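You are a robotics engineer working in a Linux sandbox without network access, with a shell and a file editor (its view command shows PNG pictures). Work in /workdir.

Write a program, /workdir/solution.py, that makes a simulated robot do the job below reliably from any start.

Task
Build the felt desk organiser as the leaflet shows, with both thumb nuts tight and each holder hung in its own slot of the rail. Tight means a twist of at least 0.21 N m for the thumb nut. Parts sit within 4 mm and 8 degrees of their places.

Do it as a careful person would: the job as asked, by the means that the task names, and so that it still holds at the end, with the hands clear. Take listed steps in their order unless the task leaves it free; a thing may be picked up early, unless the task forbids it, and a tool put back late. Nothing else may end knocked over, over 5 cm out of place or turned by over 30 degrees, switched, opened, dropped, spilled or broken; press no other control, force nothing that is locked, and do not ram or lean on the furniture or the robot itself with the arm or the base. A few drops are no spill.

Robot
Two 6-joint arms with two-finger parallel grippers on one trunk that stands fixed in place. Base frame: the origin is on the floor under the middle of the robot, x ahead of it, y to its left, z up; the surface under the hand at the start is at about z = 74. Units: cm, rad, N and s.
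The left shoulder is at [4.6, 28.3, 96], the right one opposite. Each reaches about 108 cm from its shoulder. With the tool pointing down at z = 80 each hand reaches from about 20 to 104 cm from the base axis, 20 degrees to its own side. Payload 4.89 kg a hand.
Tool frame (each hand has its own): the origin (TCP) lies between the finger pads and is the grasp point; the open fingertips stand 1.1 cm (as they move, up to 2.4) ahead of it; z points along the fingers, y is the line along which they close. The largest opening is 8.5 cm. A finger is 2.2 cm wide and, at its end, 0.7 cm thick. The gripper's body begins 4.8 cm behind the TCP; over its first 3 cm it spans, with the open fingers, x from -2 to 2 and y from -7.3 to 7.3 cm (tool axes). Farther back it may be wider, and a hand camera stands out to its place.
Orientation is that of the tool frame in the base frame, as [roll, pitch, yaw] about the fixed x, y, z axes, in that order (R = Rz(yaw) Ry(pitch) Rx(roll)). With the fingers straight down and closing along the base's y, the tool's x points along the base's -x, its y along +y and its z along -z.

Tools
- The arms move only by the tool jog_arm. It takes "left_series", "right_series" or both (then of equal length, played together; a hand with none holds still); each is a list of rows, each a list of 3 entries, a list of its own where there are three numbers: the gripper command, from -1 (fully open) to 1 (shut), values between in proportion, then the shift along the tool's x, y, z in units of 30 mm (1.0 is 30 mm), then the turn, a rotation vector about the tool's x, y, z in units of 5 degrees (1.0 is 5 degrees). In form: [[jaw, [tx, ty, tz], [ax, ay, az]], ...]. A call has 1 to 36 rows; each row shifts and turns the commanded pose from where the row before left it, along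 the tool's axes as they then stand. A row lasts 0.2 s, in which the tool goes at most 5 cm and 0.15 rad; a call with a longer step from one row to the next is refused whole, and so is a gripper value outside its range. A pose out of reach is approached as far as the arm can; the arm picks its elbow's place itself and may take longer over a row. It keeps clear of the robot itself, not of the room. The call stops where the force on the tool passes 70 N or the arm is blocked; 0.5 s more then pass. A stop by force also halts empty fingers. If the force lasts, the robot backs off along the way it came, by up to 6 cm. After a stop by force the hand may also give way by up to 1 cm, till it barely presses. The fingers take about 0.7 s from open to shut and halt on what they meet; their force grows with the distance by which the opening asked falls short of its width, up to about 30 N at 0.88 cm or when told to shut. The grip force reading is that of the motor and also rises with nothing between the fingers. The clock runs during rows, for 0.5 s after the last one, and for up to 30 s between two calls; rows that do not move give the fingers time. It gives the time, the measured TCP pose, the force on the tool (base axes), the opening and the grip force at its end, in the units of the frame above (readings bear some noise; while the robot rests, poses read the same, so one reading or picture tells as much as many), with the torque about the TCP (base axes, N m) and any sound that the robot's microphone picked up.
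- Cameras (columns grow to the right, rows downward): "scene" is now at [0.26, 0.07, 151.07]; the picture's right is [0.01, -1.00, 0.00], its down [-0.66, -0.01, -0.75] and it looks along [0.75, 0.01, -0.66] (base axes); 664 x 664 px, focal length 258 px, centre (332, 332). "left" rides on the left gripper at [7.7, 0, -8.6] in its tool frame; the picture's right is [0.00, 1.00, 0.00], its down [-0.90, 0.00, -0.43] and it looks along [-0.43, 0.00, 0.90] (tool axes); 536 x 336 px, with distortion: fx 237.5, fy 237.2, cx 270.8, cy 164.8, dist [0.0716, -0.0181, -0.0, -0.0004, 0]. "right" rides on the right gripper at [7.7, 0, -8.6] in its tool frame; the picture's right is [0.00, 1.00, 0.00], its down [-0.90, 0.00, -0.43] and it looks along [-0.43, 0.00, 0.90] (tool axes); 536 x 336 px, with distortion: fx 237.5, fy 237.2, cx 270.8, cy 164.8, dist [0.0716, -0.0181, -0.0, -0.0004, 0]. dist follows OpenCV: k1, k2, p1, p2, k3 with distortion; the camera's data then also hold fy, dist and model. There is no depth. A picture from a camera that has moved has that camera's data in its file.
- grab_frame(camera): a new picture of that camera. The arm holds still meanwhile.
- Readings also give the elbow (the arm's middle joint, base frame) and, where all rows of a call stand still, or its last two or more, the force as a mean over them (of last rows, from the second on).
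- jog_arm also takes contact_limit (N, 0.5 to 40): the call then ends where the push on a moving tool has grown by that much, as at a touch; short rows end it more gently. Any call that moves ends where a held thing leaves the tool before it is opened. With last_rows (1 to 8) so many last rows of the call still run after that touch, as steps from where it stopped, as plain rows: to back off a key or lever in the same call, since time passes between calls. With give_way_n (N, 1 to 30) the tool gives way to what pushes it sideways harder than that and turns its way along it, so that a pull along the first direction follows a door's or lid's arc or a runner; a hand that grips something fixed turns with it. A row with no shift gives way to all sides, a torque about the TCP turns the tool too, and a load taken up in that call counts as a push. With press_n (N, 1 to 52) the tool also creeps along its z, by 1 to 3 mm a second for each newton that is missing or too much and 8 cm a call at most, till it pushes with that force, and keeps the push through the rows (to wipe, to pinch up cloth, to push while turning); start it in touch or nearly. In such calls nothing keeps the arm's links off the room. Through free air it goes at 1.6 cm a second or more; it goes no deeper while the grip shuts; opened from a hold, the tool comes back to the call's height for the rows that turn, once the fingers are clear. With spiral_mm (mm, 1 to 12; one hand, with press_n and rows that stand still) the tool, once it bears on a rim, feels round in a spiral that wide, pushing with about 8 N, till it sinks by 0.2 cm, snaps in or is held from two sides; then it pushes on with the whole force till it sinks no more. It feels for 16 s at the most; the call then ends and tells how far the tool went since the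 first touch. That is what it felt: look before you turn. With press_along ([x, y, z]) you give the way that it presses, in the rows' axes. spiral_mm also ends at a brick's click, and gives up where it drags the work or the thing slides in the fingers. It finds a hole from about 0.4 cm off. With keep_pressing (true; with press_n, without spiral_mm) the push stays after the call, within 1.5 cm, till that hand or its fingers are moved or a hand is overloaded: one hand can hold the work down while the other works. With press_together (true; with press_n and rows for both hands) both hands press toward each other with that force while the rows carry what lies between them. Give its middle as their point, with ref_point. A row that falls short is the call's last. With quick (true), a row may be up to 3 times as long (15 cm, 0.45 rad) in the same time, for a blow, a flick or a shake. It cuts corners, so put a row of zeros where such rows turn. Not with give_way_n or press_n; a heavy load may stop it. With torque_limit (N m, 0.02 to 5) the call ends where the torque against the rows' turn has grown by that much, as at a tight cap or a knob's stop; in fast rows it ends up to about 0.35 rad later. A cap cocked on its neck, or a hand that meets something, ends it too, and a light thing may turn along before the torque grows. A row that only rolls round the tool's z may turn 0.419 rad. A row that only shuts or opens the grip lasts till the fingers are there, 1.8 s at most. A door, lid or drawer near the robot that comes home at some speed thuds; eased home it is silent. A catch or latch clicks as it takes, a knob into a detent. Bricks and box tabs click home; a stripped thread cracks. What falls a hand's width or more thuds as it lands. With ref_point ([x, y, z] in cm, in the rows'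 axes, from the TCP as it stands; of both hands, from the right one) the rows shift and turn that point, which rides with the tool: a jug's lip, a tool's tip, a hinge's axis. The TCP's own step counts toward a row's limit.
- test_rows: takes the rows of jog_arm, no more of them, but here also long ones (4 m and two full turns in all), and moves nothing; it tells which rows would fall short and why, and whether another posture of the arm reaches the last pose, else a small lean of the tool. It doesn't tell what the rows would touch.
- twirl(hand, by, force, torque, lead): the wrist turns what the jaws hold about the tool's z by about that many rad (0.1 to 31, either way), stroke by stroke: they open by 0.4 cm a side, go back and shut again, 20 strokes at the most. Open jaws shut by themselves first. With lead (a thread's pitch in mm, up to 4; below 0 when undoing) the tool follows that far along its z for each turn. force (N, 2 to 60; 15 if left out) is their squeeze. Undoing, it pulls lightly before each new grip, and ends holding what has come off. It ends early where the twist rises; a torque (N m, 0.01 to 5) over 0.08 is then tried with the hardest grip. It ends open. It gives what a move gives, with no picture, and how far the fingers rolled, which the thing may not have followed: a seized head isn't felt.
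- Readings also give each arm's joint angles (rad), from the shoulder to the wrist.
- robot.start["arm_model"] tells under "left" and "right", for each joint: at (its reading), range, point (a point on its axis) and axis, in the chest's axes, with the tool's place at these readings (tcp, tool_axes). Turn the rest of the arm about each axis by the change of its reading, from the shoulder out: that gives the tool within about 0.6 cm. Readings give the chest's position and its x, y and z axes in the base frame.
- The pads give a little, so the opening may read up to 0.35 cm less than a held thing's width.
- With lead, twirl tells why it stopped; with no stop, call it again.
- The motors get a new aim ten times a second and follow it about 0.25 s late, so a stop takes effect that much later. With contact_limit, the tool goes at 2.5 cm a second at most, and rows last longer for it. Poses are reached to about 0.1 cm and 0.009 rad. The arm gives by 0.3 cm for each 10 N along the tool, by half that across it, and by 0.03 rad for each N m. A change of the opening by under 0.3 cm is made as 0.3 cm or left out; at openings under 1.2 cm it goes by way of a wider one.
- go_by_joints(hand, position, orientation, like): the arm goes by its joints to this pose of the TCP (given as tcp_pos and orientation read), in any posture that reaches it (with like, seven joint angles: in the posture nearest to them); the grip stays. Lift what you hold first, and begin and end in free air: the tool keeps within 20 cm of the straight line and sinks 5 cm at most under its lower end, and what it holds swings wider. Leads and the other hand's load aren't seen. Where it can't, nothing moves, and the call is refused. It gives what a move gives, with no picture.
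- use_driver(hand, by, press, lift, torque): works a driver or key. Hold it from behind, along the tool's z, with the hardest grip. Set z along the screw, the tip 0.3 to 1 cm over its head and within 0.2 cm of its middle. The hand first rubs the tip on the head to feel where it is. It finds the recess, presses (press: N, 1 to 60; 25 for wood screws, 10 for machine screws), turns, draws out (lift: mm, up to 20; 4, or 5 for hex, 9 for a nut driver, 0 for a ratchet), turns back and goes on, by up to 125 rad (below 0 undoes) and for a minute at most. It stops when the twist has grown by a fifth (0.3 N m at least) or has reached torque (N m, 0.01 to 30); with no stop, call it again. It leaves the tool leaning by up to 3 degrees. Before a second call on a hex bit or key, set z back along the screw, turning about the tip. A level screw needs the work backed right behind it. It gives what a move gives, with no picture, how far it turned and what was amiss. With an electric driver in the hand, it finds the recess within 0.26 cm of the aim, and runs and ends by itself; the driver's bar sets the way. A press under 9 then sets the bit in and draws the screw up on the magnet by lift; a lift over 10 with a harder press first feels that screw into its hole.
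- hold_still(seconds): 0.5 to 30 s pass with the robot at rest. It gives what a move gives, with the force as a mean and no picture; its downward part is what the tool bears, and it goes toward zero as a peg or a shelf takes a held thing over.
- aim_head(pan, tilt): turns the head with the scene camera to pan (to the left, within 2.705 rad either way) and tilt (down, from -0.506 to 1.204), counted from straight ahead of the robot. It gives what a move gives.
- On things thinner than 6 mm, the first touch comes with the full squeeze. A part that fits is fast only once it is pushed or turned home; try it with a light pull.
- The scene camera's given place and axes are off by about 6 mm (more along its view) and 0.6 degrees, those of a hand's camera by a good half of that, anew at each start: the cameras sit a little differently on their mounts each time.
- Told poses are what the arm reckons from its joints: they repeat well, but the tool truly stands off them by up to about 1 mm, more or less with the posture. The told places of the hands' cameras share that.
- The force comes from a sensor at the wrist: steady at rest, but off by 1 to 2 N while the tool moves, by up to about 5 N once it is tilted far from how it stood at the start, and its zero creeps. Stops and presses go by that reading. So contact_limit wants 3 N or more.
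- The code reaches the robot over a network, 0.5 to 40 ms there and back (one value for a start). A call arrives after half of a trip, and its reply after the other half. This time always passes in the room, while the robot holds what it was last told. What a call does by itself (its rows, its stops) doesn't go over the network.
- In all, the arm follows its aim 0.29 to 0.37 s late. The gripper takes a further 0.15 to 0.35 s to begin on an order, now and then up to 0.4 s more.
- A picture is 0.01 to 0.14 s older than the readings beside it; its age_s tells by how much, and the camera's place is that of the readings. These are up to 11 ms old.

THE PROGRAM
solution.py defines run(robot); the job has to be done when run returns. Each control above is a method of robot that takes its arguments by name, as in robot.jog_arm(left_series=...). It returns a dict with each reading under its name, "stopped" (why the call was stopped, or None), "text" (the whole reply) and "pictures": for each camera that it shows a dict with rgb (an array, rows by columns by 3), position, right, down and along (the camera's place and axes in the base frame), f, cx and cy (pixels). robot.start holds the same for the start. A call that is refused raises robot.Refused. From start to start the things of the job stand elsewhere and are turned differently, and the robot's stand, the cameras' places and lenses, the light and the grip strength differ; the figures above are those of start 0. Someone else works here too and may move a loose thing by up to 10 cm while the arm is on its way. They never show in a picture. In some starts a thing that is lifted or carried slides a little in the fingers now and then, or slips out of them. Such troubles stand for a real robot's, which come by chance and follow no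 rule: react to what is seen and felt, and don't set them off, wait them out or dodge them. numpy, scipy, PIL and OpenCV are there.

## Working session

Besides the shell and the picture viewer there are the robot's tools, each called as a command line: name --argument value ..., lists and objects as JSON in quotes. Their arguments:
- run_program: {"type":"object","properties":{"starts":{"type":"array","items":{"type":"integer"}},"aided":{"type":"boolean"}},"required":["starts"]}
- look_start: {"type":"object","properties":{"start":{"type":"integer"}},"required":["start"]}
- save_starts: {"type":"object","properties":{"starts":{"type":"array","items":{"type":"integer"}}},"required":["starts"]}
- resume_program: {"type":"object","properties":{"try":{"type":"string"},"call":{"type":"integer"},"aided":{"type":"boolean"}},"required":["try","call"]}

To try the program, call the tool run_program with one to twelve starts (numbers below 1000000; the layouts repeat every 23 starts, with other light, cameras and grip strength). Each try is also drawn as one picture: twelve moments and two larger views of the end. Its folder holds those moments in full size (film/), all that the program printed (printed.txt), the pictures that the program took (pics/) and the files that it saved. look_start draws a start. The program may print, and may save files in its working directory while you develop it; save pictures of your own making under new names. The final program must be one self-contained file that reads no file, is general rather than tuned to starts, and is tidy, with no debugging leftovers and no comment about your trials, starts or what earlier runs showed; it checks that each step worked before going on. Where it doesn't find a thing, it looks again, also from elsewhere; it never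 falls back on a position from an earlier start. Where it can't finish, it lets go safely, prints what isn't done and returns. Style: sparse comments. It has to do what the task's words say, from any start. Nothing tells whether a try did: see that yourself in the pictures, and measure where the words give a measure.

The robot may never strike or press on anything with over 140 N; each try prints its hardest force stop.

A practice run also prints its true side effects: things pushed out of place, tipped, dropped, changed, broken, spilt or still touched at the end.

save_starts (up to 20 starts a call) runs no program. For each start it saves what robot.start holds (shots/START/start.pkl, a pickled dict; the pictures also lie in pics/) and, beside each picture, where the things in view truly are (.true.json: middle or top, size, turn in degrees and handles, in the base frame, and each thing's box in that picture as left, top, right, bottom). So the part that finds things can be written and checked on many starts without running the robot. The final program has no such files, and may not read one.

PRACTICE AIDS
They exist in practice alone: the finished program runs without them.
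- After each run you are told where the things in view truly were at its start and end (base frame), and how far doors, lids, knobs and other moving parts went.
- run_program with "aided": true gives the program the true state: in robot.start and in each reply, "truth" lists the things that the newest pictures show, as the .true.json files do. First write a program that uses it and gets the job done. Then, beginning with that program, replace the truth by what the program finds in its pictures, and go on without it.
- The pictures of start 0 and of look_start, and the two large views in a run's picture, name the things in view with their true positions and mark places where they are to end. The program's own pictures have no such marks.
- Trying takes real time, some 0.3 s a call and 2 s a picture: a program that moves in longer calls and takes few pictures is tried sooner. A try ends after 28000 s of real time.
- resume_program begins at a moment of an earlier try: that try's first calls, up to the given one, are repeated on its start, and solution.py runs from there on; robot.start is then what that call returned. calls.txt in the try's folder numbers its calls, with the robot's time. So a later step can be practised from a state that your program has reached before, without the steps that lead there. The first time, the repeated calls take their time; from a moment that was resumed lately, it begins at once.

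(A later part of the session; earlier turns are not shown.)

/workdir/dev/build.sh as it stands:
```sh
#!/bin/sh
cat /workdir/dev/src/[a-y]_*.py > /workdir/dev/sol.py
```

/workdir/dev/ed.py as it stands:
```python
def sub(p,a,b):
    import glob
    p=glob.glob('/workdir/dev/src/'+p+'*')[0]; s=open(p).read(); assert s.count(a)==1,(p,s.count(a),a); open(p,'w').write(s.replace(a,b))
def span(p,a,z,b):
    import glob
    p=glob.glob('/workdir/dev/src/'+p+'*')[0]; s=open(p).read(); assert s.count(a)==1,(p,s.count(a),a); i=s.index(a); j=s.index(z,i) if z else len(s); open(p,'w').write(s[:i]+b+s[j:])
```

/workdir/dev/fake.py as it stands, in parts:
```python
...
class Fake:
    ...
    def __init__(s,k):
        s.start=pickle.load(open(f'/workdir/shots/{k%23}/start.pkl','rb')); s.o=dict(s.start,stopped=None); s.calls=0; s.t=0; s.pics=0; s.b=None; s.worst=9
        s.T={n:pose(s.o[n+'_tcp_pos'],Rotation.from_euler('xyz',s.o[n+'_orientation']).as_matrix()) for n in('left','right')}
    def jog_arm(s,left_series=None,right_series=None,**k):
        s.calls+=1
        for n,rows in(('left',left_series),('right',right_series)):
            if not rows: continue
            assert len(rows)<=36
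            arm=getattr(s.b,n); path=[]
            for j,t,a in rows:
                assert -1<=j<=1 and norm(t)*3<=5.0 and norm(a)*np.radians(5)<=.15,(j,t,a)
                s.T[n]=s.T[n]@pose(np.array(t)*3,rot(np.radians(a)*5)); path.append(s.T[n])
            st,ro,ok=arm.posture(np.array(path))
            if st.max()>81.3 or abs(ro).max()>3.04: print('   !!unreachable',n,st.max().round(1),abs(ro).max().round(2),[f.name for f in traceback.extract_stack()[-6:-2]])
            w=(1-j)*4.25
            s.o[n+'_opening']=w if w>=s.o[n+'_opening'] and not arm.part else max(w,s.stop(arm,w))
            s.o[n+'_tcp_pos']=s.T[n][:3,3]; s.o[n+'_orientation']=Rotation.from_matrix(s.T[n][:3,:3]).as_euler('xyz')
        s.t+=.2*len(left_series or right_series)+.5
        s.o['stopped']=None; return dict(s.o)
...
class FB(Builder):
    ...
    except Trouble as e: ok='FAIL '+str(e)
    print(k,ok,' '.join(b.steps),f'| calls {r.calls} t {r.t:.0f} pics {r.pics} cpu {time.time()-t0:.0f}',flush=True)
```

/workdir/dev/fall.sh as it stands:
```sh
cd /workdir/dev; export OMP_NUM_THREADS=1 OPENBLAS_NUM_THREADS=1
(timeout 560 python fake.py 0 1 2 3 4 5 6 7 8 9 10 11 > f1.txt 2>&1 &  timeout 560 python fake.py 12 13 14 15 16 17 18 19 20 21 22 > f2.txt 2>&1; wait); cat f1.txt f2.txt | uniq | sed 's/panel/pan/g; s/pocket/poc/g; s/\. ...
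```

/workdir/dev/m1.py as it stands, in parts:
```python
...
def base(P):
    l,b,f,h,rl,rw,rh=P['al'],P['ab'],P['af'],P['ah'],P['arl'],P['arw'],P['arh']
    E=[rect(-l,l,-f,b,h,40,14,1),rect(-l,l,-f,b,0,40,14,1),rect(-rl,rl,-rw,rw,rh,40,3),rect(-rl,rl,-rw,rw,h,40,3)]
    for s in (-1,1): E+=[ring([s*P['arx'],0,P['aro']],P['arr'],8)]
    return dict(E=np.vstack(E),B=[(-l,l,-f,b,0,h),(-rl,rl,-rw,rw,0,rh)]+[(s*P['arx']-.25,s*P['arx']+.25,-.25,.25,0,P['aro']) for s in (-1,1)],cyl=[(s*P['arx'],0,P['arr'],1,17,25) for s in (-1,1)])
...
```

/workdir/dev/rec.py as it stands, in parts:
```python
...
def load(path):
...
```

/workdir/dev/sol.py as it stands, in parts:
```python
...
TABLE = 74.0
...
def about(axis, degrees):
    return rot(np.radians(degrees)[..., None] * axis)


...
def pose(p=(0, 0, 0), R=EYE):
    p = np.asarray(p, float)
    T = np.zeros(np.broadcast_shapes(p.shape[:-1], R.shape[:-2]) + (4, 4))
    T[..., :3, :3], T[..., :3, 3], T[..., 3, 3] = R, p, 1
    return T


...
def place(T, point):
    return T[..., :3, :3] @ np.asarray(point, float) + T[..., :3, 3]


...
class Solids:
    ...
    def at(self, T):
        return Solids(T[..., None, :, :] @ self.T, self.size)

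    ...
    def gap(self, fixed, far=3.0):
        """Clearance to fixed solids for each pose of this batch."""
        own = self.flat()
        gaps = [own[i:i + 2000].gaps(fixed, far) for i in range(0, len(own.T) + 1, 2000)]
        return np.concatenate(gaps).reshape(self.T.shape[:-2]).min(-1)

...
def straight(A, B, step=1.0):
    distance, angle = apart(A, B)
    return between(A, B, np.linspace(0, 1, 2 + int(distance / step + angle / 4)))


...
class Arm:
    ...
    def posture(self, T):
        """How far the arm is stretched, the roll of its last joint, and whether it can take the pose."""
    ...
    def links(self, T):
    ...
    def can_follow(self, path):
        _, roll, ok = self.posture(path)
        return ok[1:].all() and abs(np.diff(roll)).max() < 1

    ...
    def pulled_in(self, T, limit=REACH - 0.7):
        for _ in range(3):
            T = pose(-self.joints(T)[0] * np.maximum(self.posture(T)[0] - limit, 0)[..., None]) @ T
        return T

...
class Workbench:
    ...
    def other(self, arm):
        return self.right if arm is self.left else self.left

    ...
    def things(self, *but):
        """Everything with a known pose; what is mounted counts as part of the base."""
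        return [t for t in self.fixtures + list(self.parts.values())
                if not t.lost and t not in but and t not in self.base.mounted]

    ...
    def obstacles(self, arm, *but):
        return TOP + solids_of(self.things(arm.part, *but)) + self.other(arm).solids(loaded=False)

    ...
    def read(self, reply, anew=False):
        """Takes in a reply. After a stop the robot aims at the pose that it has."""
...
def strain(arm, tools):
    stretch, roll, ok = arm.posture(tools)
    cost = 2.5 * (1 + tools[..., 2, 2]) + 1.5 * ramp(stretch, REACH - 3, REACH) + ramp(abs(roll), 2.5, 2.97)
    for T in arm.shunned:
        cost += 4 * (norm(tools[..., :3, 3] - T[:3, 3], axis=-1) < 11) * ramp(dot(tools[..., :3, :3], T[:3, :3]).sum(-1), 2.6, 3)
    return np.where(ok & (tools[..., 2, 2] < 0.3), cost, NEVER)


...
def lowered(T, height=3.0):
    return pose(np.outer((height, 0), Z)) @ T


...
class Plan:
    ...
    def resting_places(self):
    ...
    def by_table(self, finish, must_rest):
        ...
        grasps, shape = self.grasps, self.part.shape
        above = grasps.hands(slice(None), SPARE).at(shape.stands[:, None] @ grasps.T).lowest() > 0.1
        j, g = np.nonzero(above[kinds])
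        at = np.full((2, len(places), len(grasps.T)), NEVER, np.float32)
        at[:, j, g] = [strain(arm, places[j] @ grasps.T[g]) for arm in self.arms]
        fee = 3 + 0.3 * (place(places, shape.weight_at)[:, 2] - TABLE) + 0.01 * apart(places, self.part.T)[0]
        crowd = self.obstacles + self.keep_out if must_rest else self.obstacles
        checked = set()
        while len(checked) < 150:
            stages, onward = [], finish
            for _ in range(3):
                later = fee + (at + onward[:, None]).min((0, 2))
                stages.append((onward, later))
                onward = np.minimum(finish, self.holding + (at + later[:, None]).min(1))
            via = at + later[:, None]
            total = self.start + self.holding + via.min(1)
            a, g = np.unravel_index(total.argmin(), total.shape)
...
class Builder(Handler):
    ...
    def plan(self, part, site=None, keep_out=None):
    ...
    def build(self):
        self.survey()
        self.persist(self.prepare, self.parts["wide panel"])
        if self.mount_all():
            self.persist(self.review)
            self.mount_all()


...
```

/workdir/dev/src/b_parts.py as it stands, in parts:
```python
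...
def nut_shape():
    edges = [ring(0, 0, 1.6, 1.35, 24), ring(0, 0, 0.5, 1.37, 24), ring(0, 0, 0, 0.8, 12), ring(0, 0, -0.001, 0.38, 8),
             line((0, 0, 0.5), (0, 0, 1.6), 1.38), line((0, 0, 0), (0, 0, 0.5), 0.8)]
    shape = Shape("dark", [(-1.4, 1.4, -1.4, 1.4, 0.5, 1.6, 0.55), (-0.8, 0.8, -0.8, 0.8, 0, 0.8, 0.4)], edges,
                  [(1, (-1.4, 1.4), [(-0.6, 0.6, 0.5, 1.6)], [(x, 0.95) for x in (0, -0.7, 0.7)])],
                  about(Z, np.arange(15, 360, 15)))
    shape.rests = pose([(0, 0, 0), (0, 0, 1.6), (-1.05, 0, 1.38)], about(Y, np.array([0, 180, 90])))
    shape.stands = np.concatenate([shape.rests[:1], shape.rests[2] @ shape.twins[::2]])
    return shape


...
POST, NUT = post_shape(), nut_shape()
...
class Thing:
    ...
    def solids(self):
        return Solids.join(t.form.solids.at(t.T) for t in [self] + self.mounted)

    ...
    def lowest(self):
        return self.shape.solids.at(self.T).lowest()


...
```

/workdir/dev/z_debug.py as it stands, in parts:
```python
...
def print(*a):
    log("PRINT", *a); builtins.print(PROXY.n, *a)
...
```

```bash
cd /workdir/dev; export OMP_NUM_THREADS=1 OPENBLAS_NUM_THREADS=1
python - <<'E'
from ed import *
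sub('b_','''[(1, (-1.4, 1.4), [(-0.6, 0.6, 0.5, 1.6)], [(x, 0.95) for x in (0, -0.7, 0.7)])],''','''[(1, (-1.4, 1.4), [(-0.7, 0.7, 0.5, 1.6)], [(0, 0.95), (-0.6, 0.85), (0.6, 0.85)])],''')
E
sh build.sh
export NAMES='second nut' N=12; (time timeout 550 python anyrest.py 029_start47 029_start52) > a1.txt 2>&1 & timeout 550 python anyrest.py 029_start60 029_start63 > a2.txt 2>&1; wait; cat a1.txt a2.txt
```

```text
029_start52 second nut rest 1 up [-0.  0. -1.] at [87.  3.] base [80. -0.] gap 0.5 start inf cost inf
029_start52 second nut rest 1 up [-0.  0. -1.] at [88.  0.] base [80. -0.] gap 1.4 start inf cost inf
029_start52 second nut rest 1 up [-0.  0. -1.] at [89. -5.] base [80. -0.] gap 1.9 start 2.0 cost inf
029_start52 second nut rest 2 up [-1.  0.  0.] at [ 80. -23.] base [80. -0.] gap 0.1 start inf cost inf
029_start52 second nut rest 2 up [-1.  0.  0.] at [87.  7.] base [80. -0.] gap 0.2 start inf cost inf
029_start52 second nut rest 2 up [-1.  0.  0.] at [87. -5.] base [80. -0.] gap 1.1 start inf cost inf
{('second nut', 1): (3, 24), ('second nut', 2): (3, 24)} 6 72

real	1m23.015s
user	1m22.016s
sys	0m0.643s
029_start60 second nut rest 1 up [-0.  0. -1.] at [ 91. -21.] base [76. -3.] gap 2.6 start -0.0 cost inf
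029_start60 second nut rest 1 up [-0.  0. -1.] at [ 77. -28.] base [76. -3.] gap 1.3 start 0.0 cost inf
029_start60 second nut rest 2 up [-1.  0.  0.] at [83. -8.] base [76. -3.] gap 0.5 start inf cost inf
029_start60 second nut rest 2 up [-1.  0.  0.] at [68.  7.] base [76. -3.] gap 0.6 start inf cost inf
029_start60 second nut rest 2 up [-1.  0.  0.] at [68.  4.] base [76. -3.] gap 1.1 start inf cost inf
029_start60 second nut rest 2 up [-1.  0.  0.] at [83. -0.] base [76. -3.] gap 0.7 start inf cost inf
029_start63 second nut rest 1 up [-0.  0. -1.] at [ 86. -12.] base [ 69. -13.] gap 9.0 start 0.0 cost inf
029_start63 second nut rest 1 up [-0.  0. -1.] at [ 92. -14.] base [ 69. -13.] gap 9.0 start 0.1 cost inf
029_start63 second nut rest 1 up [-0.  0. -1.] at [ 70. -35.] base [ 69. -13.] gap 0.6 start inf cost inf
029_start63 second nut rest 1 up [-0.  0. -1.] at [ 79. -27.] base [ 69. -13.] gap 3.4 start 0.0 cost inf
029_start63 second nut rest 2 up [-1.  0.  0.] at [ 69. -36.] base [ 69. -13.] gap 1.2 start inf cost inf
029_start63 second nut rest 2 up [-1.  0.  0.] at [76. -6.] base [ 69. -13.] gap 0.1 start inf cost inf
{('second nut', 1): (6, 24), ('second nut', 2): (6, 24)} 12 72
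```

```bash
cd /workdir/dev; export OMP_NUM_THREADS=1 OPENBLAS_NUM_THREADS=1
cat > t9.py <<'E'
from rec import *
import time
run='029_start63'
for f in sorted(glob.glob(f'/workdir/runs/{run}/st_*.pkl')):
    st=pickle.load(open(f,'rb'))
    if len(st['mounted'])==7 and not any(a[3] for a in st['arms']): last=f
b,_,_,st=load(last); p=b.parts['second nut']
G=NUT.grasps; ang=np.degrees(np.arccos(-G.T[:,2,2])).round()
n=[0]; _e=sol.effort
def eff(*a,**k): n[0]+=1; return _e(*a,**k)
sol.effort=eff
for c in((86,-12),(74,-47),(79,-27)):
  for yaw in (0,50,100):
    p.T=pose((*c,TABLE),about(Z,yaw))@NUT.rests[1]
    n[0]=0; t=time.time(); pl=b.plan(p); print(c,yaw,pl.cost,pl.step and pl.step[2],n[0],round(time.time()-t,1),{a:pl.start[:,ang==a].min().round(1) for a in(135,150,165,180)}, pl.ends.min().round(1))
places,kinds=pl.resting_places()
for j in np.flatnonzero(kinds==1)[:24]:
    e=np.array([_e(a,G,lowered(places[j]),pl.obstacles) for a in b.arms]); s=np.array([strain(a,places[j]@G.T) for a in b.arms])
    print(places[j][:2,3].round(),places[j][:2,2].round(1),e[:,ang==135].min(1).round(1),s[:,ang==135].min(1).round(1),e[:,ang<=45].min(1).round(1))
print(b.base.T[:2,3], places[kinds==0][::12,:2,3].round())
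E
python t9.py
```

```text
(86, -12) 0 37.53427543463746 hand over 30 0.4 {135: np.float64(inf), 150: np.float64(1.1), 165: np.float64(0.1), 180: np.float64(0.0)} 0.0
(86, -12) 50 18.351388787023332 set down 88 1.7 {135: np.float64(0.8), 150: np.float64(0.3), 165: np.float64(0.1), 180: np.float64(0.0)} 0.0
(86, -12) 100 inf mount 30 0.3 {135: np.float64(inf), 150: np.float64(0.3), 165: np.float64(0.1), 180: np.float64(0.0)} 0.0
(74, -47) 0 16.776270300019604 set down 270 5.2 {135: np.float64(0.7), 150: np.float64(0.3), 165: np.float64(0.1), 180: np.float64(0.0)} 0.0
(74, -47) 50 16.776270300019604 set down 178 3.4 {135: np.float64(0.7), 150: np.float64(0.3), 165: np.float64(0.1), 180: np.float64(0.0)} 0.0
(74, -47) 100 16.776270300019604 set down 94 1.7 {135: np.float64(0.7), 150: np.float64(0.3), 165: np.float64(0.1), 180: np.float64(0.0)} 0.0
(79, -27) 0 18.3385037883301 set down 158 3.1 {135: np.float64(0.7), 150: np.float64(0.3), 165: np.float64(0.1), 180: np.float64(0.2)} 0.0
(79, -27) 50 18.521591011514808 set down 100 2.0 {135: np.float64(0.7), 150: np.float64(0.3), 165: np.float64(0.1), 180: np.float64(0.0)} 0.0
(79, -27) 100 17.99312234315919 set down 172 3.8 {135: np.float64(1.2), 150: np.float64(0.3), 165: np.float64(0.1), 180: np.float64(0.0)} 0.0
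[81. -2.] [1. 0.] [inf inf] [0.7 0.7] [inf inf]
[82. -3.] [0.9 0.5] [inf inf] [0.7 0.7] [inf inf]
[82. -3.] [0.5 0.9] [inf inf] [1.5 0.7] [inf inf]
[82. -3.] [0. 1.] [inf inf] [inf 0.7] [0.7 inf]
[83. -3.] [-0.5  0.9] [inf 1.9] [inf 1.3] [inf inf]
[83. -3.] [-0.9  0.5] [inf inf] [inf inf] [inf inf]
[84. -2.] [-1.  0.] [inf inf] [inf inf] [inf inf]
[83. -1.] [-0.9 -0.5] [inf inf] [1.6 inf] [inf inf]
[83. -1.] [-0.5 -0.9] [inf inf] [ 1. inf] [inf inf]
[82. -1.] [-0. -1.] [0.7 inf] [0.7 1.2] [inf inf]
[82. -1.] [ 0.5 -0.9] [inf inf] [0.7 0.7] [inf  2.]
[82. -1.] [ 0.9 -0.5] [inf inf] [0.7 0.7] [inf inf]
[84.  6.] [1. 0.] [inf inf] [0.7 0.7] [inf inf]
[85.  5.] [0.9 0.5] [inf inf] [0.7 0.7] [inf inf]
[85.  5.] [0.5 0.9] [inf inf] [0.7 0.7] [inf inf]
[86.  4.] [0. 1.] [inf inf] [inf 0.7] [0.7 inf]
[86.  5.] [-0.5  0.9] [inf inf] [inf inf] [0.7 inf]
[86.  5.] [-0.9  0.5] [inf inf] [inf inf] [0.7 inf]
[87.  6.] [-1.  0.] [inf inf] [inf inf] [inf inf]
[86.  6.] [-0.9 -0.5] [inf inf] [2.7 inf] [inf inf]
[86.  6.] [-0.5 -0.9] [inf inf] [ 1. inf] [inf inf]
[86.  7.] [-0. -1.] [0.7 inf] [0.7 inf] [inf inf]
[85.  6.] [ 0.5 -0.9] [0.7 inf] [0.7 1. ] [inf inf]
[85.  6.] [ 0.9 -0.5] [0.7 inf] [0.7 0.7] [inf inf]
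[ 71.21211309 -13.03678923] [[ 82.  -2.]
 [ 86.   6.]
 [ 84. -28.]
 [ 76.  10.]
 [ 72.  28.]
 [ 84. -18.]
 [ 70.  16.]]
```

```bash
cd /workdir/dev; export OMP_NUM_THREADS=1 OPENBLAS_NUM_THREADS=1
python - <<'E'
from ed import *
sub('b_','np.concatenate([shape.rests[:1], shape','np.concatenate([shape.rests[:2], shape')
sub('f_','while len(checked) < 150:','while len(checked) < 500:')
E
sh build.sh
export NAMES='second nut' N=12; (time timeout 550 python anyrest.py 029_start47 029_start52) > a1.txt 2>&1 & timeout 550 python anyrest.py 029_start60 029_start63 > a2.txt 2>&1; wait; cat a1.txt a2.txt
```

```text
029_start52 second nut rest 1 up [-0.  0. -1.] at [87.  3.] base [80. -0.] gap 0.5 start inf cost inf
029_start52 second nut rest 1 up [-0.  0. -1.] at [88.  0.] base [80. -0.] gap 1.4 start inf cost inf
029_start52 second nut rest 2 up [-1.  0.  0.] at [ 80. -23.] base [80. -0.] gap 0.1 start inf cost inf
029_start52 second nut rest 2 up [-1.  0.  0.] at [87.  7.] base [80. -0.] gap 0.2 start inf cost inf
029_start52 second nut rest 2 up [-1.  0.  0.] at [87. -5.] base [80. -0.] gap 1.1 start inf cost inf
{('second nut', 1): (2, 24), ('second nut', 2): (3, 24)} 5 72

real	2m52.741s
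user	2m51.020s
sys	0m0.675s
029_start60 second nut rest 2 up [-1.  0.  0.] at [83. -8.] base [76. -3.] gap 0.5 start inf cost inf
029_start60 second nut rest 2 up [-1.  0.  0.] at [68.  7.] base [76. -3.] gap 0.6 start inf cost inf
029_start60 second nut rest 2 up [-1.  0.  0.] at [68.  4.] base [76. -3.] gap 1.1 start inf cost inf
029_start60 second nut rest 2 up [-1.  0.  0.] at [83. -0.] base [76. -3.] gap 0.7 start inf cost inf
029_start63 second nut rest 1 up [-0.  0. -1.] at [ 70. -35.] base [ 69. -13.] gap 0.6 start inf cost inf
029_start63 second nut rest 2 up [-1.  0.  0.] at [ 69. -36.] base [ 69. -13.] gap 1.2 start inf cost inf
029_start63 second nut rest 2 up [-1.  0.  0.] at [76. -6.] base [ 69. -13.] gap 0.1 start inf cost inf
{('second nut', 1): (1, 24), ('second nut', 2): (6, 24)} 7 72
```

```bash
cd /workdir/runs; for r in 021_* 022_* 023_* 024_* 029_*; do grep -A40 "slipped out" $r/log.txt | grep -E "slipped out|confirm " | awk -v r=$r '/slipped/{print r, $0; n=0; next} n<1{print "      ", $0; n++}' | cut -c1-170; done
```

```text
021_start26 # 564 PRINT the second nut slipped out of the right hand
       # 667 confirm base False leaning True at [62.7, 31.0, 92.1] merit 0.04 err[-5.94, 81.32, 90.52] yaw-116.3/68.0 tilt83.6/106
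021_start35 # 130 PRINT the second post slipped out of the right hand
       # 151 confirm second post True leaning False at [82.3, 3.4, 82.6] merit 0.60 err[0.1, 0.08, 0.07] yaw75.3/76.0 tilt0.0/0
024_start33 # 254 PRINT the rail slipped out of the left hand
       # 273 confirm rail 0.42 leaning False at [84.4, 16.8, 76.5] merit 0.42 err[0.16, 0.26, 0.41] yaw164.8/165.0 tilt0.0/10
024_start33 # 366 PRINT the top bar slipped out of the left hand
       # 385 confirm top bar 0.66 leaning False at [86.5, 13.8, 74.5] merit 0.66 err[0.07, -0.01, 0.0] yaw-168.7/-169.0 tilt0.0/0
024_start33 # 550 PRINT the cable hook slipped out of the left hand
       # 571 confirm cable hook 0.53 leaning False at [66.7, 27.8, 75.4] merit 0.53 err[-0.0, 0.06, -0.01] yaw127.2/147.0 tilt90.0/90
029_start47 # 141 PRINT the first post slipped out of the right hand
       # 160 confirm first post 0.61 leaning False at [71.9, -22.7, 82.6] merit 0.61 err[0.06, 0.02, 0.08] yaw92.2/92.0 tilt0.0/0
029_start47 # 479 PRINT the cable hook slipped out of the left hand
       # 498 confirm cable hook 0.57 leaning False at [72.1, 21.6, 75.4] merit 0.57 err[0.06, 0.12, -0.01] yaw153.2/-60.0 tilt90.0/90
029_start47 # 525 PRINT the cable hook slipped out of the left hand
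       # 545 confirm cable hook 0.61 leaning False at [75.8, 8.3, 76.6] merit 0.61 err[0.13, 0.07, -0.02] yaw-149.6/-149.0 tilt90.0/90
029_start54 # 420 PRINT the second nut slipped out of the right hand
       # 439 confirm second nut 0.47 leaning False at [73.9, -37.6, 74.8] merit 0.47 err[-0.05, 0.04, -0.0] yaw77.5/-78.0 tilt180.0/180
029_start59 # 368 PRINT the first nut slipped out of the right hand
       # 470 confirm first nut 0.26 leaning False at [59.8, 3.8, 75.4] merit 0.26 err[-5.31, 44.38, 0.6] yaw5.9/-101.0 tilt90.0/0
029_start60 # 328 PRINT the top bar slipped out of the left hand
       # 347 confirm top bar 0.62 leaning False at [79.9, 21.1, 74.5] merit 0.62 err[-0.06, -0.08, -0.0] yaw-178.6/1.0 tilt0.0/0
029_start60 # 539 PRINT the marker pocket slipped out of the right hand
       # 558 confirm marker pocket 0.53 leaning False at [72.3, -30.3, 75.4] merit 0.53 err[0.0, -0.05, -0.04] yaw6.3/6.0 tilt90.0/90
029_start63 # 603 PRINT the pen cup slipped out of the right hand
       # 622 confirm pen cup 0.59 leaning False at [70.5, -40.2, 77.7] merit 0.59 err[-0.08, -0.05, 0.05] yaw2.1/3.0 tilt0.0/0
029_start63 # 633 PRINT the pen cup slipped out of the right hand
       # 652 confirm pen cup 0.63 leaning False at [70.6, -40.2, 77.8] merit 0.63 err[-0.03, -0.06, 0.05] yaw2.7/3.0 tilt0.0/0grep: 023_start7/log.txt: No such file or directory
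```

```bash
cd /workdir/runs; for r in 021_start26 029_start54 029_start59; do echo == $r; grep -B9 -A1 "nut slipped out" $r/log.txt | grep -v TEST | cut -c1-220; done; cat ../tools/tr.py; ls 029_start54 | grep -v "^ov_\|^refit\|^st_\|^confirm"; grep -n "^4[12][0-9]" 029_start54/calls.txt | head -12 | cut -c1-300
```

```text
== 021_start26
  546 t1138 look_from/travel l p[64.35, -14.47, 102.02] F[-2.3, 0.7, -1.5] M[-0.06, -0.44, 0.05] w8.51
# 548 PRINT the base is not where it was
  550 t1142 look_from/travel l p[73.74, 1.01, 97.83] F[-0.2, -1.2, -0.3] M[0.18, -0.08, 0.03] w8.51
  553 t1146 look_from/travel l p[61.38, -11.4, 88.9] F[-1.5, -1.0, -1.2] M[0.17, -0.26, 0.06] w8.51
  556 t1148 look_from/travel l p[56.74, -2.29, 84.85] F[-1.7, 0.0, -1.5] M[0.03, -0.38, 0.07] w8.51
  559 t1151 look_from/travel l p[64.27, 10.5, 88.85] F[-1.4, 0.1, -1.1] M[-0.06, -0.34, 0.14] w8.51
  562 t1164 withdraw/travel r p[49.98, -41.93, 109.91] F[0.5, 2.0, -21.4] M[-0.31, -0.08, 0.14] w2.81
  564 t1166 look_from/travel l p[69.13, 7.68, 101.18] F[-0.8, -0.3, -1.3] M[0.05, -0.2, 0.04] w8.51 STOP stopped in row 9 (right hand): the held thing left the tool; the commanded pose is now the measured one HEARD thud,
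# 564 PRINT the second nut slipped out of the right hand
  566 t1170 withdraw/travel l p[49.99, 41.98, 110.03] F[0.3, -0.5, -0.5] M[0.09, 0.02, 0.03] w8.51
== 029_start54
  411 t879 take/jaws r p[76.51, -36.46, 86.8] F[0.7, 0.3, 0.5] M[-0.04, 0.08, 0.01] w5.85
# 412 refit second nut n1 seen [0.81] moved [0.02, 0.08, 0.0] 0.0deg err[0.02, 0.02, -0.0] yaw33.2/-14.0 tilt0.0/0
  413 t881 mount_all/take r p[76.34, -36.36, 81.82] F[1.0, 0.1, 0.4] M[0.01, 0.13, 0.02] w5.85
  414 t884 mount_all/take r p[76.39, -36.43, 76.86] F[0.7, 0.3, 0.5] M[-0.03, 0.1, 0.02] w5.85
# 415 refit second nut n1 seen [0.74] moved [0.06, 0.02, 0.0] 0.0deg err[0.08, 0.05, 0.0] yaw33.2/-14.0 tilt0.0/0
  416 t885 take/settle r p[76.49, -36.33, 76.88] F[0.5, 0.0, 0.6] M[0.02, 0.08, 0.01] w5.85
  417 t887 take/jaws r p[76.49, -36.33, 76.88] F[0.6, 0.3, 0.6] M[-0.01, 0.09, 0.01] w2.73
  418 t888 lift/draw_out r p[76.55, -36.33, 78.31] F[0.6, 0.2, -0.3] M[-0.02, 0.07, 0.01] w2.73
  420 t890 insert/travel r p[77.43, -33.04, 81.93] F[0.8, -0.3, 0.3] M[0.03, 0.1, 0.02] w1.95 STOP stopped in row 6 (right hand): the held thing left the tool; the commanded pose is now the measured one
# 420 PRINT the second nut slipped out of the right hand
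  421 t891 look_from/jaws r p[77.45, -33.05, 81.92] F[0.5, -0.2, 0.1] M[0.01, 0.06, 0.02] w8.53
== 029_start59
  359 t608 take/travel r p[72.98, -31.56, 86.44] F[1.2, -0.4, -0.2] M[0.06, 0.15, 0.01] w8.49
  360 t610 take/jaws r p[72.99, -31.57, 86.42] F[1.1, -0.7, 0.3] M[0.08, 0.16, 0.01] w5.8
# 361 refit first nut n1 seen [0.8] moved [0.04, 0.02, 0.0] 0.0deg err[0.09, -0.07, 0.0] yaw-7.1/37.0 tilt0.0/0
  362 t612 mount_all/take r p[73.15, -30.22, 81.62] F[0.3, -0.4, 0.4] M[0.04, 0.04, -0.01] w5.8
  363 t615 mount_all/take r p[73.29, -28.95, 76.81] F[0.7, -0.3, 0.1] M[0.02, 0.09, 0.01] w5.8
# 364 refit first nut n1 seen [0.63] moved [-0.04, 0.1, 0.0] 0.0deg err[0.05, 0.03, 0.0] yaw-7.1/37.0 tilt0.0/0
  365 t617 take/jaws r p[73.29, -28.95, 76.81] F[0.7, -0.5, 0.1] M[0.05, 0.1, 0.02] w2.71
  366 t618 lift/draw_out r p[73.33, -28.96, 78.32] F[0.7, -1.8, -0.4] M[0.26, 0.11, -0.01] w2.71
  368 t623 set_down/travel r p[64.9, -18.37, 87.52] F[1.3, -0.9, -0.3] M[0.12, 0.16, 0.04] w1.91 STOP stopped in row 18 (right hand): the held thing left the tool; the commanded pose is now the measured one HEARD thud
# 368 PRINT the first nut slipped out of the right hand
  369 t624 look_from/jaws r p[64.9, -18.36, 87.51] F[1.1, -1.1, 0.0] M[0.13, 0.13, 0.02] w8.51 HEARD thud, thud
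import sys,json,glob
# tr.py RUN name... : true places over time (from the pictures' truth in refit records)
import pickle
r=sys.argv[1]; last={}
for f in sorted(glob.glob(f'/workdir/runs/{r}/refit_*.pkl')+glob.glob(f'/workdir/runs/{r}/confirm_*.pkl'),key=lambda f:f[-8:]):
    d=pickle.load(open(f,'rb'))
    for t in d['truth'] or []:
        if any(n in t['name'] for n in sys.argv[2:]):
            cur=(t['centre'],t['yaw'],t['tilt'])
            if last.get(t['name'])!=cur: print(f[-8:-4],t['name'],*cur); last[t['name']]=cur
calls.txt
film
film.png
log.txt
pics
printed.txt
solution.py
410:410 877.7 s jog_arm
411:411 878.9 s jog_arm
412:412 878.9 s grab_frame
413:413 880.8 s jog_arm
414:414 883.8 s jog_arm
415:415 883.9 s grab_frame
416:416 884.7 s jog_arm
417:417 886.6 s jog_arm
418:418 888.1 s jog_arm
419:419 888.2 s test_rows
420:420 889.8 s jog_arm
421:421 891.4 s jog_arm
```

```bash
cd /workdir/dev; export OMP_NUM_THREADS=1 OPENBLAS_NUM_THREADS=1
python - <<'E'
import pickle,glob,os
for d in sorted(glob.glob('/workdir/runs/02[149]_start*')):
    k=int(d.split('start')[1])%23
    fs=sorted(glob.glob(d+'/st_*.pkl'))
    if not fs or os.path.exists(f'real/{k}.pkl'): continue
    st=pickle.load(open(fs[0],'rb'))
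    if st.get('bare') is None: continue
    pickle.dump({n:st[n] for n in('table','bare','fixtures','parts')},open(f'real/{k}.pkl','wb')); print(k,d)
E
ls real; cat real.py | head -30
python - <<'E'
s=open('/workdir/dev/fake.py').read()
s=s.replace("""            st,ro,ok=arm.posture(np.array(path))
""","""            st,ro,ok=arm.posture(np.array(path))
            if arm.part:
                P=np.array([arm.T]+path)@arm.hold; c=place(P,arm.part.shape.middle); ds=norm(np.diff(c,axis=0),axis=1); h=np.maximum(arm.part.shape.solids.at(P[1:]).lowest()-TABLE,0)
                room=np.minimum(s.b.room(c[1:]),100-c[1:,0]); r=(ds*np.exp(-room/(1.5+(.45 if arm.part.shape is NUT else .25)*h))).sum()
                s.len+=ds.sum(); s.risk[arm.part.name]=s.risk.get(arm.part.name,0)+r
""").replace("s.worst=9","s.worst=9; s.len=0; s.risk={}")
s=s.replace("""f'| calls {r.calls}""","""f'\\n    RISK {sum(r.risk.values()):.0f} len {r.len:.0f}',{n[:8]:int(v) for n,v in r.risk.items() if v>4},f'| calls {r.calls}""")
open('/workdir/dev/fake.py','w').write(s)
E
echo "cat f1.txt f2.txt | awk '/RISK/{r+=\$2;l+=\$4;n++} END{print \"mean risk\",r/n,\"len\",l/n,n}'" >> fall.sh; sh fall.sh
```

```text
15 /workdir/runs/024_start38
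1 /workdir/runs/029_start47
2 /workdir/runs/029_start48
6 /workdir/runs/029_start52
8 /workdir/runs/029_start54
13 /workdir/runs/029_start59
14 /workdir/runs/029_start60
16 /workdir/runs/029_start62
1.pkl
10.pkl
11.pkl
12.pkl
13.pkl
14.pkl
15.pkl
16.pkl
17.pkl
2.pkl
21.pkl
3.pkl
5.pkl
6.pkl
7.pkl
8.pkl
9.pkl
# real.py: surveys of recorded overview pictures, cached as states
from ts import *
import os
RUNS={0:'006_start0',1:'006_start1',2:'006_start2',3:'007_start3',4:'006_start4',5:'007_start5',6:'006_start6',7:'007_start7',8:'006_start8',10:'007_start10',11:'007_start11',12:'007_start12',13:'006_start13',14:'006_start14',16:'006_start16',17:'007_start17',18:'006_start18',20:'006_start20',21:'007_start21',22:'006_start22',9:'021_start32'}
if __name__=='__main__':
  for k in map(int,sys.argv[1:]):
    b=go(RUNS[k])
    pickle.dump(dict(table=b.table,bare=b.bare,fixtures=[(t.name,t.T,[tuple(np.c_[t.shape.corners.min(0),t.shape.corners.max(0)].ravel())]) for t in b.fixtures],parts={n:p.T for n,p in b.parts.items()}),open(f'/workdir/dev/real/{k}.pkl','wb'))
0 ok nut:lSET6.8 DRAG[90,-4]->[80,-1],4 post:r2.8 post:r2.4 pan:l1 rail:l1.5 pan:l0.7 bar:l1.9 nut:l2 nut:r2 hook:l2.1 poc:l1.4 dish:l2.4 cup:r2.3 
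    RISK 60 len 693 {'second n': 7,'first po': 7,'wide pan': 5,'rail': 4,'narrow p': 5,'first nu': 8,'marker p': 5,'pen cup': 5} 
1 ok dish:rSET5.6 poc:rSET5.6 hook:rSET9.3 DRAG[90,-6]->[71,-6],16 post:r1.5 post:r1.7 pan:l0.4 rail:l1.3 pan:l0.5 bar:l1.3 nut:r2 nut:r3.6 hook:l4.3 poc:r0.9 dish:r2 cup:r2.3 
    RISK 152 len 893 {'clip dis': 6,'marker p': 20,'cable ho': 29,'first po': 8,'second p': 10,'wide pan': 16,'rail': 10,'narrow p': 11,'top bar': 8,'first nu': 13,'second n': 14} 
   the right arm did not get there: it has no clear way
2 FAIL cup:rSET5.5 poc:rSET5.5 DRAG[91,-14]->[70,-12],4 post:r2.7 post:r1.7 pan:l0.4 pan:l0.4 pan:l0.4 pan:l0.4 pan:l0.4 pan:l0.4 pan:l0.4 pan:l0.4 pan:l0.4 pan:l0.4 
    RISK 30 len 247 {'first po': 18,'second p': 9} 
3 ok cup:lSET5.5 poc:rSET5.2 hook:lSET6.7 DRAG[89,-2]->[77,-2],4 post:r2.4 post:r3.9 pan:l0.4 rail:l4.9 pan:l0.5 bar:l1.7 nut:l3.7 nut:r2 hook:l2.1 poc:l0.9 dish:l2.9 cup:l2.3 
    RISK 89 len 681 {'marker p': 11,'cable ho': 4,'first po': 5,'second p': 4,'wide pan': 5,'rail': 24,'narrow p': 5,'first nu': 14,'second n': 5} 
4 ok cup:rSET5.8 dish:rSET6 poc:lSET5.4 hook:rSET6.8 DRAG[97,-5]->[77,-3],12 post:r2.4 post:r1.5 pan:l1.2 rail:l1.3 pan:l0.5 bar:l1.7 nut:rSET7.6 nut:l2 nut:r2 hook:r2.1 poc:l0.9 dish:r2 cup:r2.3 
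    RISK 232 len 1045 {'pen cup': 41,'clip dis': 28,'marker p': 37,'cable ho': 8,'first po': 14,'second p': 4,'wide pan': 10,'rail': 8,'narrow p': 8,'top bar': 6,'first nu': 55,'second n': 7} 
5 ok dish:rSET5 DRAG[83,-13]->[70,-13],12 post:r1.5 post:r1.5 pan:l0.4 rail:l1.3 pan:l0.5 bar:l1.3 nut:r2 nut:r2 hook:rSET6.7 hook:r2.1 poc:r1.7 dish:r2 cup:rSET8.1 cup:r2.3 
    RISK 141 len 884 {'clip dis': 28,'first po': 5,'second p': 4,'wide pan': 10,'rail': 11,'narrow p': 7,'top bar': 6,'first nu': 8,'second n': 6,'cable ho': 13,'marker p': 20,'pen cup': 17} 
6 ok dish:lSET4.8 hook:lSET7.1 DRAG[90,-1]->[80,-0],16 post:r2.4 post:r3.1 pan:l0.8 rail:l1.4 pan:l0.7 bar:l1.8 nut:l2 nut:r2.3 hook:l2.1 poc:rSET5.2 poc:r0.9 dish:l2 cup:l2.8 
    RISK 69 len 710 {'cable ho': 6,'first po': 5,'wide pan': 4,'rail': 4,'first nu': 11,'second n': 4,'marker p': 12,'pen cup': 8} 
7 ok poc:lSET5.2 DRAG[91,-1]->[78,-3],4 post:r1.7 post:r1.5 pan:l0.4 rail:l1.3 pan:l0.5 bar:l1.9 nut:l2 nut:r2 hook:rSET9.7 hook:r2.1 poc:l0.9 dish:l2.3 cup:r2.3 
    RISK 64 len 732 {'first po': 5,'wide pan': 4,'rail': 5,'first nu': 13,'second n': 4,'cable ho': 4,'clip dis': 7,'pen cup': 8} 
8 ok cup:lSET5.5 poc:rSET5.3 hook:lSET6.7 DRAG[97,-0]->[79,0],12 post:r2.4 post:r1.5 pan:l0.4 rail:l1.3 pan:l0.5 bar:l1.9 nut:rSET7.2 nut:l2 nut:r2 hook:l2.1 poc:l0.9 dish:l2.4 cup:l2.3 
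    RISK 87 len 834 {'pen cup': 5,'marker p': 4,'cable ho': 15,'wide pan': 4,'first nu': 25,'second n': 4,'clip dis': 12} 
9 ok dish:rSET5.2 poc:rSET5.5 DRAG[85,-6]->[72,-8],16 post:r1.6 post:r1.7 pan:l0.4 rail:l1.3 pan:l0.5 bar:l1.3 nut:r2 nut:r2 hook:lSET8.8 hook:l2.5 poc:r0.9 dish:r2 cup:rSET9.3 cup:r2.3 
    RISK 196 len 964 {'clip dis': 18,'marker p': 30,'first po': 8,'second p': 15,'wide pan': 17,'rail': 9,'narrow p': 12,'top bar': 8,'first nu': 10,'second n': 13,'cable ho': 42,'pen cup': 7} 
10 ok dish:rSET5.6 poc:rSET5.6 hook:lSET6.9 nut:rSET6.8 DRAG[93,-8]->[70,-8],24 post:r1.5 post:r1.7 pan:l0.4 rail:l2.3 pan:l0.5 bar:l1.3 nut:r2 nut:r2 hook:l2.2 poc:r0.9 dish:r2 cup:r3.9 
    RISK 135 len 883 {'clip dis': 7,'marker p': 5,'cable ho': 7,'first nu': 29,'first po': 8,'second p': 10,'wide pan': 19,'rail': 8,'narrow p': 13,'top bar': 7,'second n': 17} 
11 ok cup:rSET6.1 dish:rSET5.1 poc:lSET5.7 hook:lSET7.5 nut:rSET7.2 nut:lSET7.5 DRAG[99,-4]->[71,-1],8 post:r1.5 post:r1.7 pan:l0.4 rail:l1.3 pan:l0.5 bar:l1.8 nut:r2 nut:l2 hook:l2.2 poc:l1 dish:r2 cup:r2.3 
    RISK 131 len 978 {'pen cup': 7,'clip dis': 10,'marker p': 4,'cable ho': 6,'first nu': 16,'second n': 24,'first po': 9,'second p': 12,'wide pan': 13,'rail': 7,'narrow p': 9,'top bar': 9} 
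12 ok DRAG[91,8]->[88,8],8 post:l1.9 post:r1.5 pan:l2.1 rail:l3.4 pan:l1.3 bar:l3 nut:rSET8.8 nut:l2.8 nut:r4.6 hook:r2.1 poc:l2.8 dish:l2.4 cup:l2.3 
    RISK 83 len 691 {'first po': 4,'wide pan': 6,'rail': 5,'narrow p': 8,'first nu': 35,'second n': 9} 
13 ok dish:lSET5 poc:lSET5.3 hook:rSET6.7 DRAG[94,-6]->[74,-8],0 post:r1.9 post:r2 pan:l0.4 rail:l1.3 pan:l0.5 bar:l1.5 nut:rSET7 nut:l2 nut:r2 hook:r2.1 poc:l0.9 dish:l2 cup:r2.3 
    RISK 106 len 803 {'clip dis': 13,'cable ho': 9,'first po': 4,'wide pan': 8,'rail': 4,'narrow p': 7,'first nu': 32,'second n': 7,'pen cup': 11} 
14 ok cup:lSET5.5 dish:lSET4.9 hook:lSET6.6 DRAG[92,-3]->[77,-2],4 post:r1.7 post:r1.5 pan:l0.4 rail:l1.3 pan:l0.5 bar:l1.8 nut:rSET7.2 nut:l2 nut:r2 hook:l2.1 poc:r0.9 dish:l2 cup:l2.3 
    RISK 85 len 742 {'clip dis': 4,'first po': 4,'wide pan': 7,'first nu': 44,'marker p': 4} 
15 ok dish:lSET5.1 nut:rSET7 DRAG[90,-6]->[75,-6],4 post:r1.9 post:r2.2 pan:l0.4 rail:l1.3 pan:l0.5 bar:l1.6 nut:r3.2 nut:r2 hook:r3.5 poc:r3 dish:l2 cup:r2.7 
    RISK 220 len 896 {'clip dis': 31,'second n': 11,'first po': 6,'second p': 8,'wide pan': 11,'rail': 8,'narrow p': 8,'top bar': 6,'first nu': 10,'cable ho': 25,'marker p': 65,'pen cup': 25} 
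16 ok dish:rSET5 poc:lSET5.3 hook:rSET6.8 DRAG[84,-10]->[71,-12],4 post:r1.5 post:r1.5 pan:l0.4 rail:l1.3 pan:l0.5 bar:l1.5 nut:r2 nut:rSET7.1 nut:r2 hook:r2.1 poc:r0.9 dish:r2 cup:r2.3 
    RISK 118 len 922 {'clip dis': 12,'marker p': 20,'cable ho': 18,'second p': 6,'wide pan': 6,'rail': 4,'narrow p': 4,'top bar': 4,'first nu': 5,'second n': 30} 
17 ok cup:rSET5.6 dish:lSET5.1 hook:lSET6.7 nut:rSET6.9 DRAG[90,-11]->[70,-13],0 post:r1.5 post:r1.5 pan:l0.4 rail:l1.3 pan:l0.5 bar:l1.3 nut:rSET7.7 nut:r2 nut:r2 hook:l2.1 poc:r3 dish:l2 cup:r2.3 
    RISK 219 len 972 {'pen cup': 17,'clip dis': 32,'cable ho': 41,'second n': 18,'first po': 5,'second p': 4,'wide pan': 10,'rail': 12,'narrow p': 8,'top bar': 4,'first nu': 39,'marker p': 23} 
18 ok cup:rSET5.7 dish:lSET5 poc:rSET5.5 nut:rSET6.9 nut:rSET7 DRAG[89,-11]->[70,-13],4 post:r2.4 post:r1.5 pan:l0.4 rail:l1.3 pan:l0.5 bar:l1.8 nut:r2 nut:r2 hook:r2.1 poc:r0.9 dish:l2 cup:r2.3 
    RISK 196 len 980 {'pen cup': 17,'clip dis': 25,'marker p': 49,'first nu': 10,'second n': 15,'first po': 36,'second p': 6,'wide pan': 8,'rail': 5,'narrow p': 7,'top bar': 5,'cable ho': 6} 
19 ok dish:rSET5 poc:rSET5.5 hook:rSET6.9 nut:rSET7 DRAG[96,-11]->[71,-13],0 post:r1.9 post:r1.5 pan:l0.5 rail:l1.3 pan:l0.5 bar:l1.7 nut:r2 nut:r2 hook:r2.1 poc:r0.9 dish:r2 cup:r2.3 
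    RISK 181 len 936 {'clip dis': 12,'marker p': 31,'cable ho': 4,'second n': 28,'first po': 17,'second p': 5,'wide pan': 12,'rail': 9,'narrow p': 7,'top bar': 7,'first nu': 28,'pen cup': 15} 
20 ok dish:lSET5 poc:lSET5.5 hook:rSET6.8 nut:rSET7.1 DRAG[93,-7]->[75,-8],16 post:r1.7 post:r1.5 pan:l0.5 rail:l1.3 pan:l0.5 bar:l1.7 nut:l2 nut:r2 hook:r2.1 poc:l0.9 dish:l2 cup:r3.1 
    RISK 184 len 944 {'clip dis': 23,'marker p': 65,'cable ho': 7,'second n': 19,'first po': 5,'wide pan': 5,'rail': 4,'narrow p': 5,'top bar': 4,'first nu': 25,'pen cup': 16} 
21 ok dish:lSET4.9 poc:lSET5.2 nut:rSET7.2 DRAG[96,-7]->[79,-4],16 post:r1.9 post:r1.7 pan:l1.1 rail:l1.5 pan:l0.7 bar:l1.9 nut:r2 nut:r2.5 hook:r2.1 poc:l0.9 dish:l2 cup:rSET7 cup:l2.3 
    RISK 77 len 735 {'clip dis': 19,'second n': 5,'first po': 6,'rail': 5,'first nu': 14,'cable ho': 7,'pen cup': 6} 
22 ok cup:rSET5.7 dish:rSET5 poc:lSET5.5 nut:lSET7.1 DRAG[96,-5]->[78,-5],0 post:r1.7 post:r1.5 pan:l1.4 rail:l1.8 pan:l0.7 bar:l2.1 nut:l2 nut:rSET7 nut:r2 hook:r3 poc:l0.9 dish:r2 cup:r2.3 
    RISK 223 len 1022 {'pen cup': 27,'clip dis': 25,'marker p': 42,'first nu': 29,'first po': 10,'second p': 5,'wide pan': 10,'rail': 10,'narrow p': 6,'top bar': 5,'second n': 21,'cable ho': 27} 
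mean risk 133.826 len 834.217 23
```

```bash
cd /workdir/dev; export OMP_NUM_THREADS=1 OPENBLAS_NUM_THREADS=1; cp -r src src_1630
cat > t9.py <<'E'
from fake import *
r=Fake(2); b=FB(r,2)
try:
    orig=b.withdraw
    def w(arm):
        try: orig(arm)
        except NoWay:
            print('stuck',arm.name,arm.T.round(2),arm.width,arm.posture(arm.T),'gap',arm.solids().gap(b.obstacles(arm)), 'links',arm.links(arm.T).gap(b.obstacles(arm)),'other',b.other(arm).T[:3,3])
            for t in b.things(): print(t.name,arm.solids().gap(t.solids(),9).round(1),end='; ')
            for rise in(3,6,10,15):
                path=straight(arm.T,arm.pulled_in(pose(rise*Z)@arm.T)); print(rise,arm.can_follow(path),arm.solids(path).gap(b.obstacles(arm)).round(1))
            raise SystemExit
    b.withdraw=w
    b.build()
finally: print(b.steps)
E
python t9.py
```

```text
stuck right [[-8.700e-01  3.000e-02  5.000e-01  6.704e+01]
 [ 3.000e-02  1.000e+00 -2.000e-02  3.430e+00]
 [-5.000e-01  0.000e+00 -8.700e-01  8.945e+01]
 [ 0.000e+00  0.000e+00  0.000e+00  1.000e+00]] 3.5999999999999996 (np.float64(57.616833830398996), np.float64(0.5227738522090378), np.True_) gap 0.399999999999999 links 2.7975236560425527 other [ 64.99153845   2.93280756 112.08578283]
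leaflet 9.0; peg holder 9.0; slotted holder 9.0; stranger 9.0; base 0.4; wide panel 9.0; narrow panel 9.0; top bar 9.0; rail 9.0; pen cup 9.0; clip dish 9.0; marker pocket 9.0; cable hook 9.0; first nut 9.0; second nut 9.0; 3 True [ 0.4  0.4  0.4  0.4 -0.2]
6 True [ 0.4  0.4  0.4  0.3 -0.6 -1.4 -2.3 -3.1]
10 True [ 0.4  0.4  0.4  0.1 -0.8 -1.7 -2.6 -3.5 -4.4 -5.  -5.5 -5.7]
15 True [ 0.4  0.4  0.4  0.  -0.9 -1.8 -2.8 -3.7 -4.6 -5.2 -5.6 -5.7 -5.8 -5.9
 -5.8 -5.8 -5.8]
['cup:rSET5.5', 'pocket:rSET5.5', 'DRAG[91.0, -14.0]->[70.0, -12.0],4', 'post:r2.7', 'post:r1.7', 'panel:l0.4']
```

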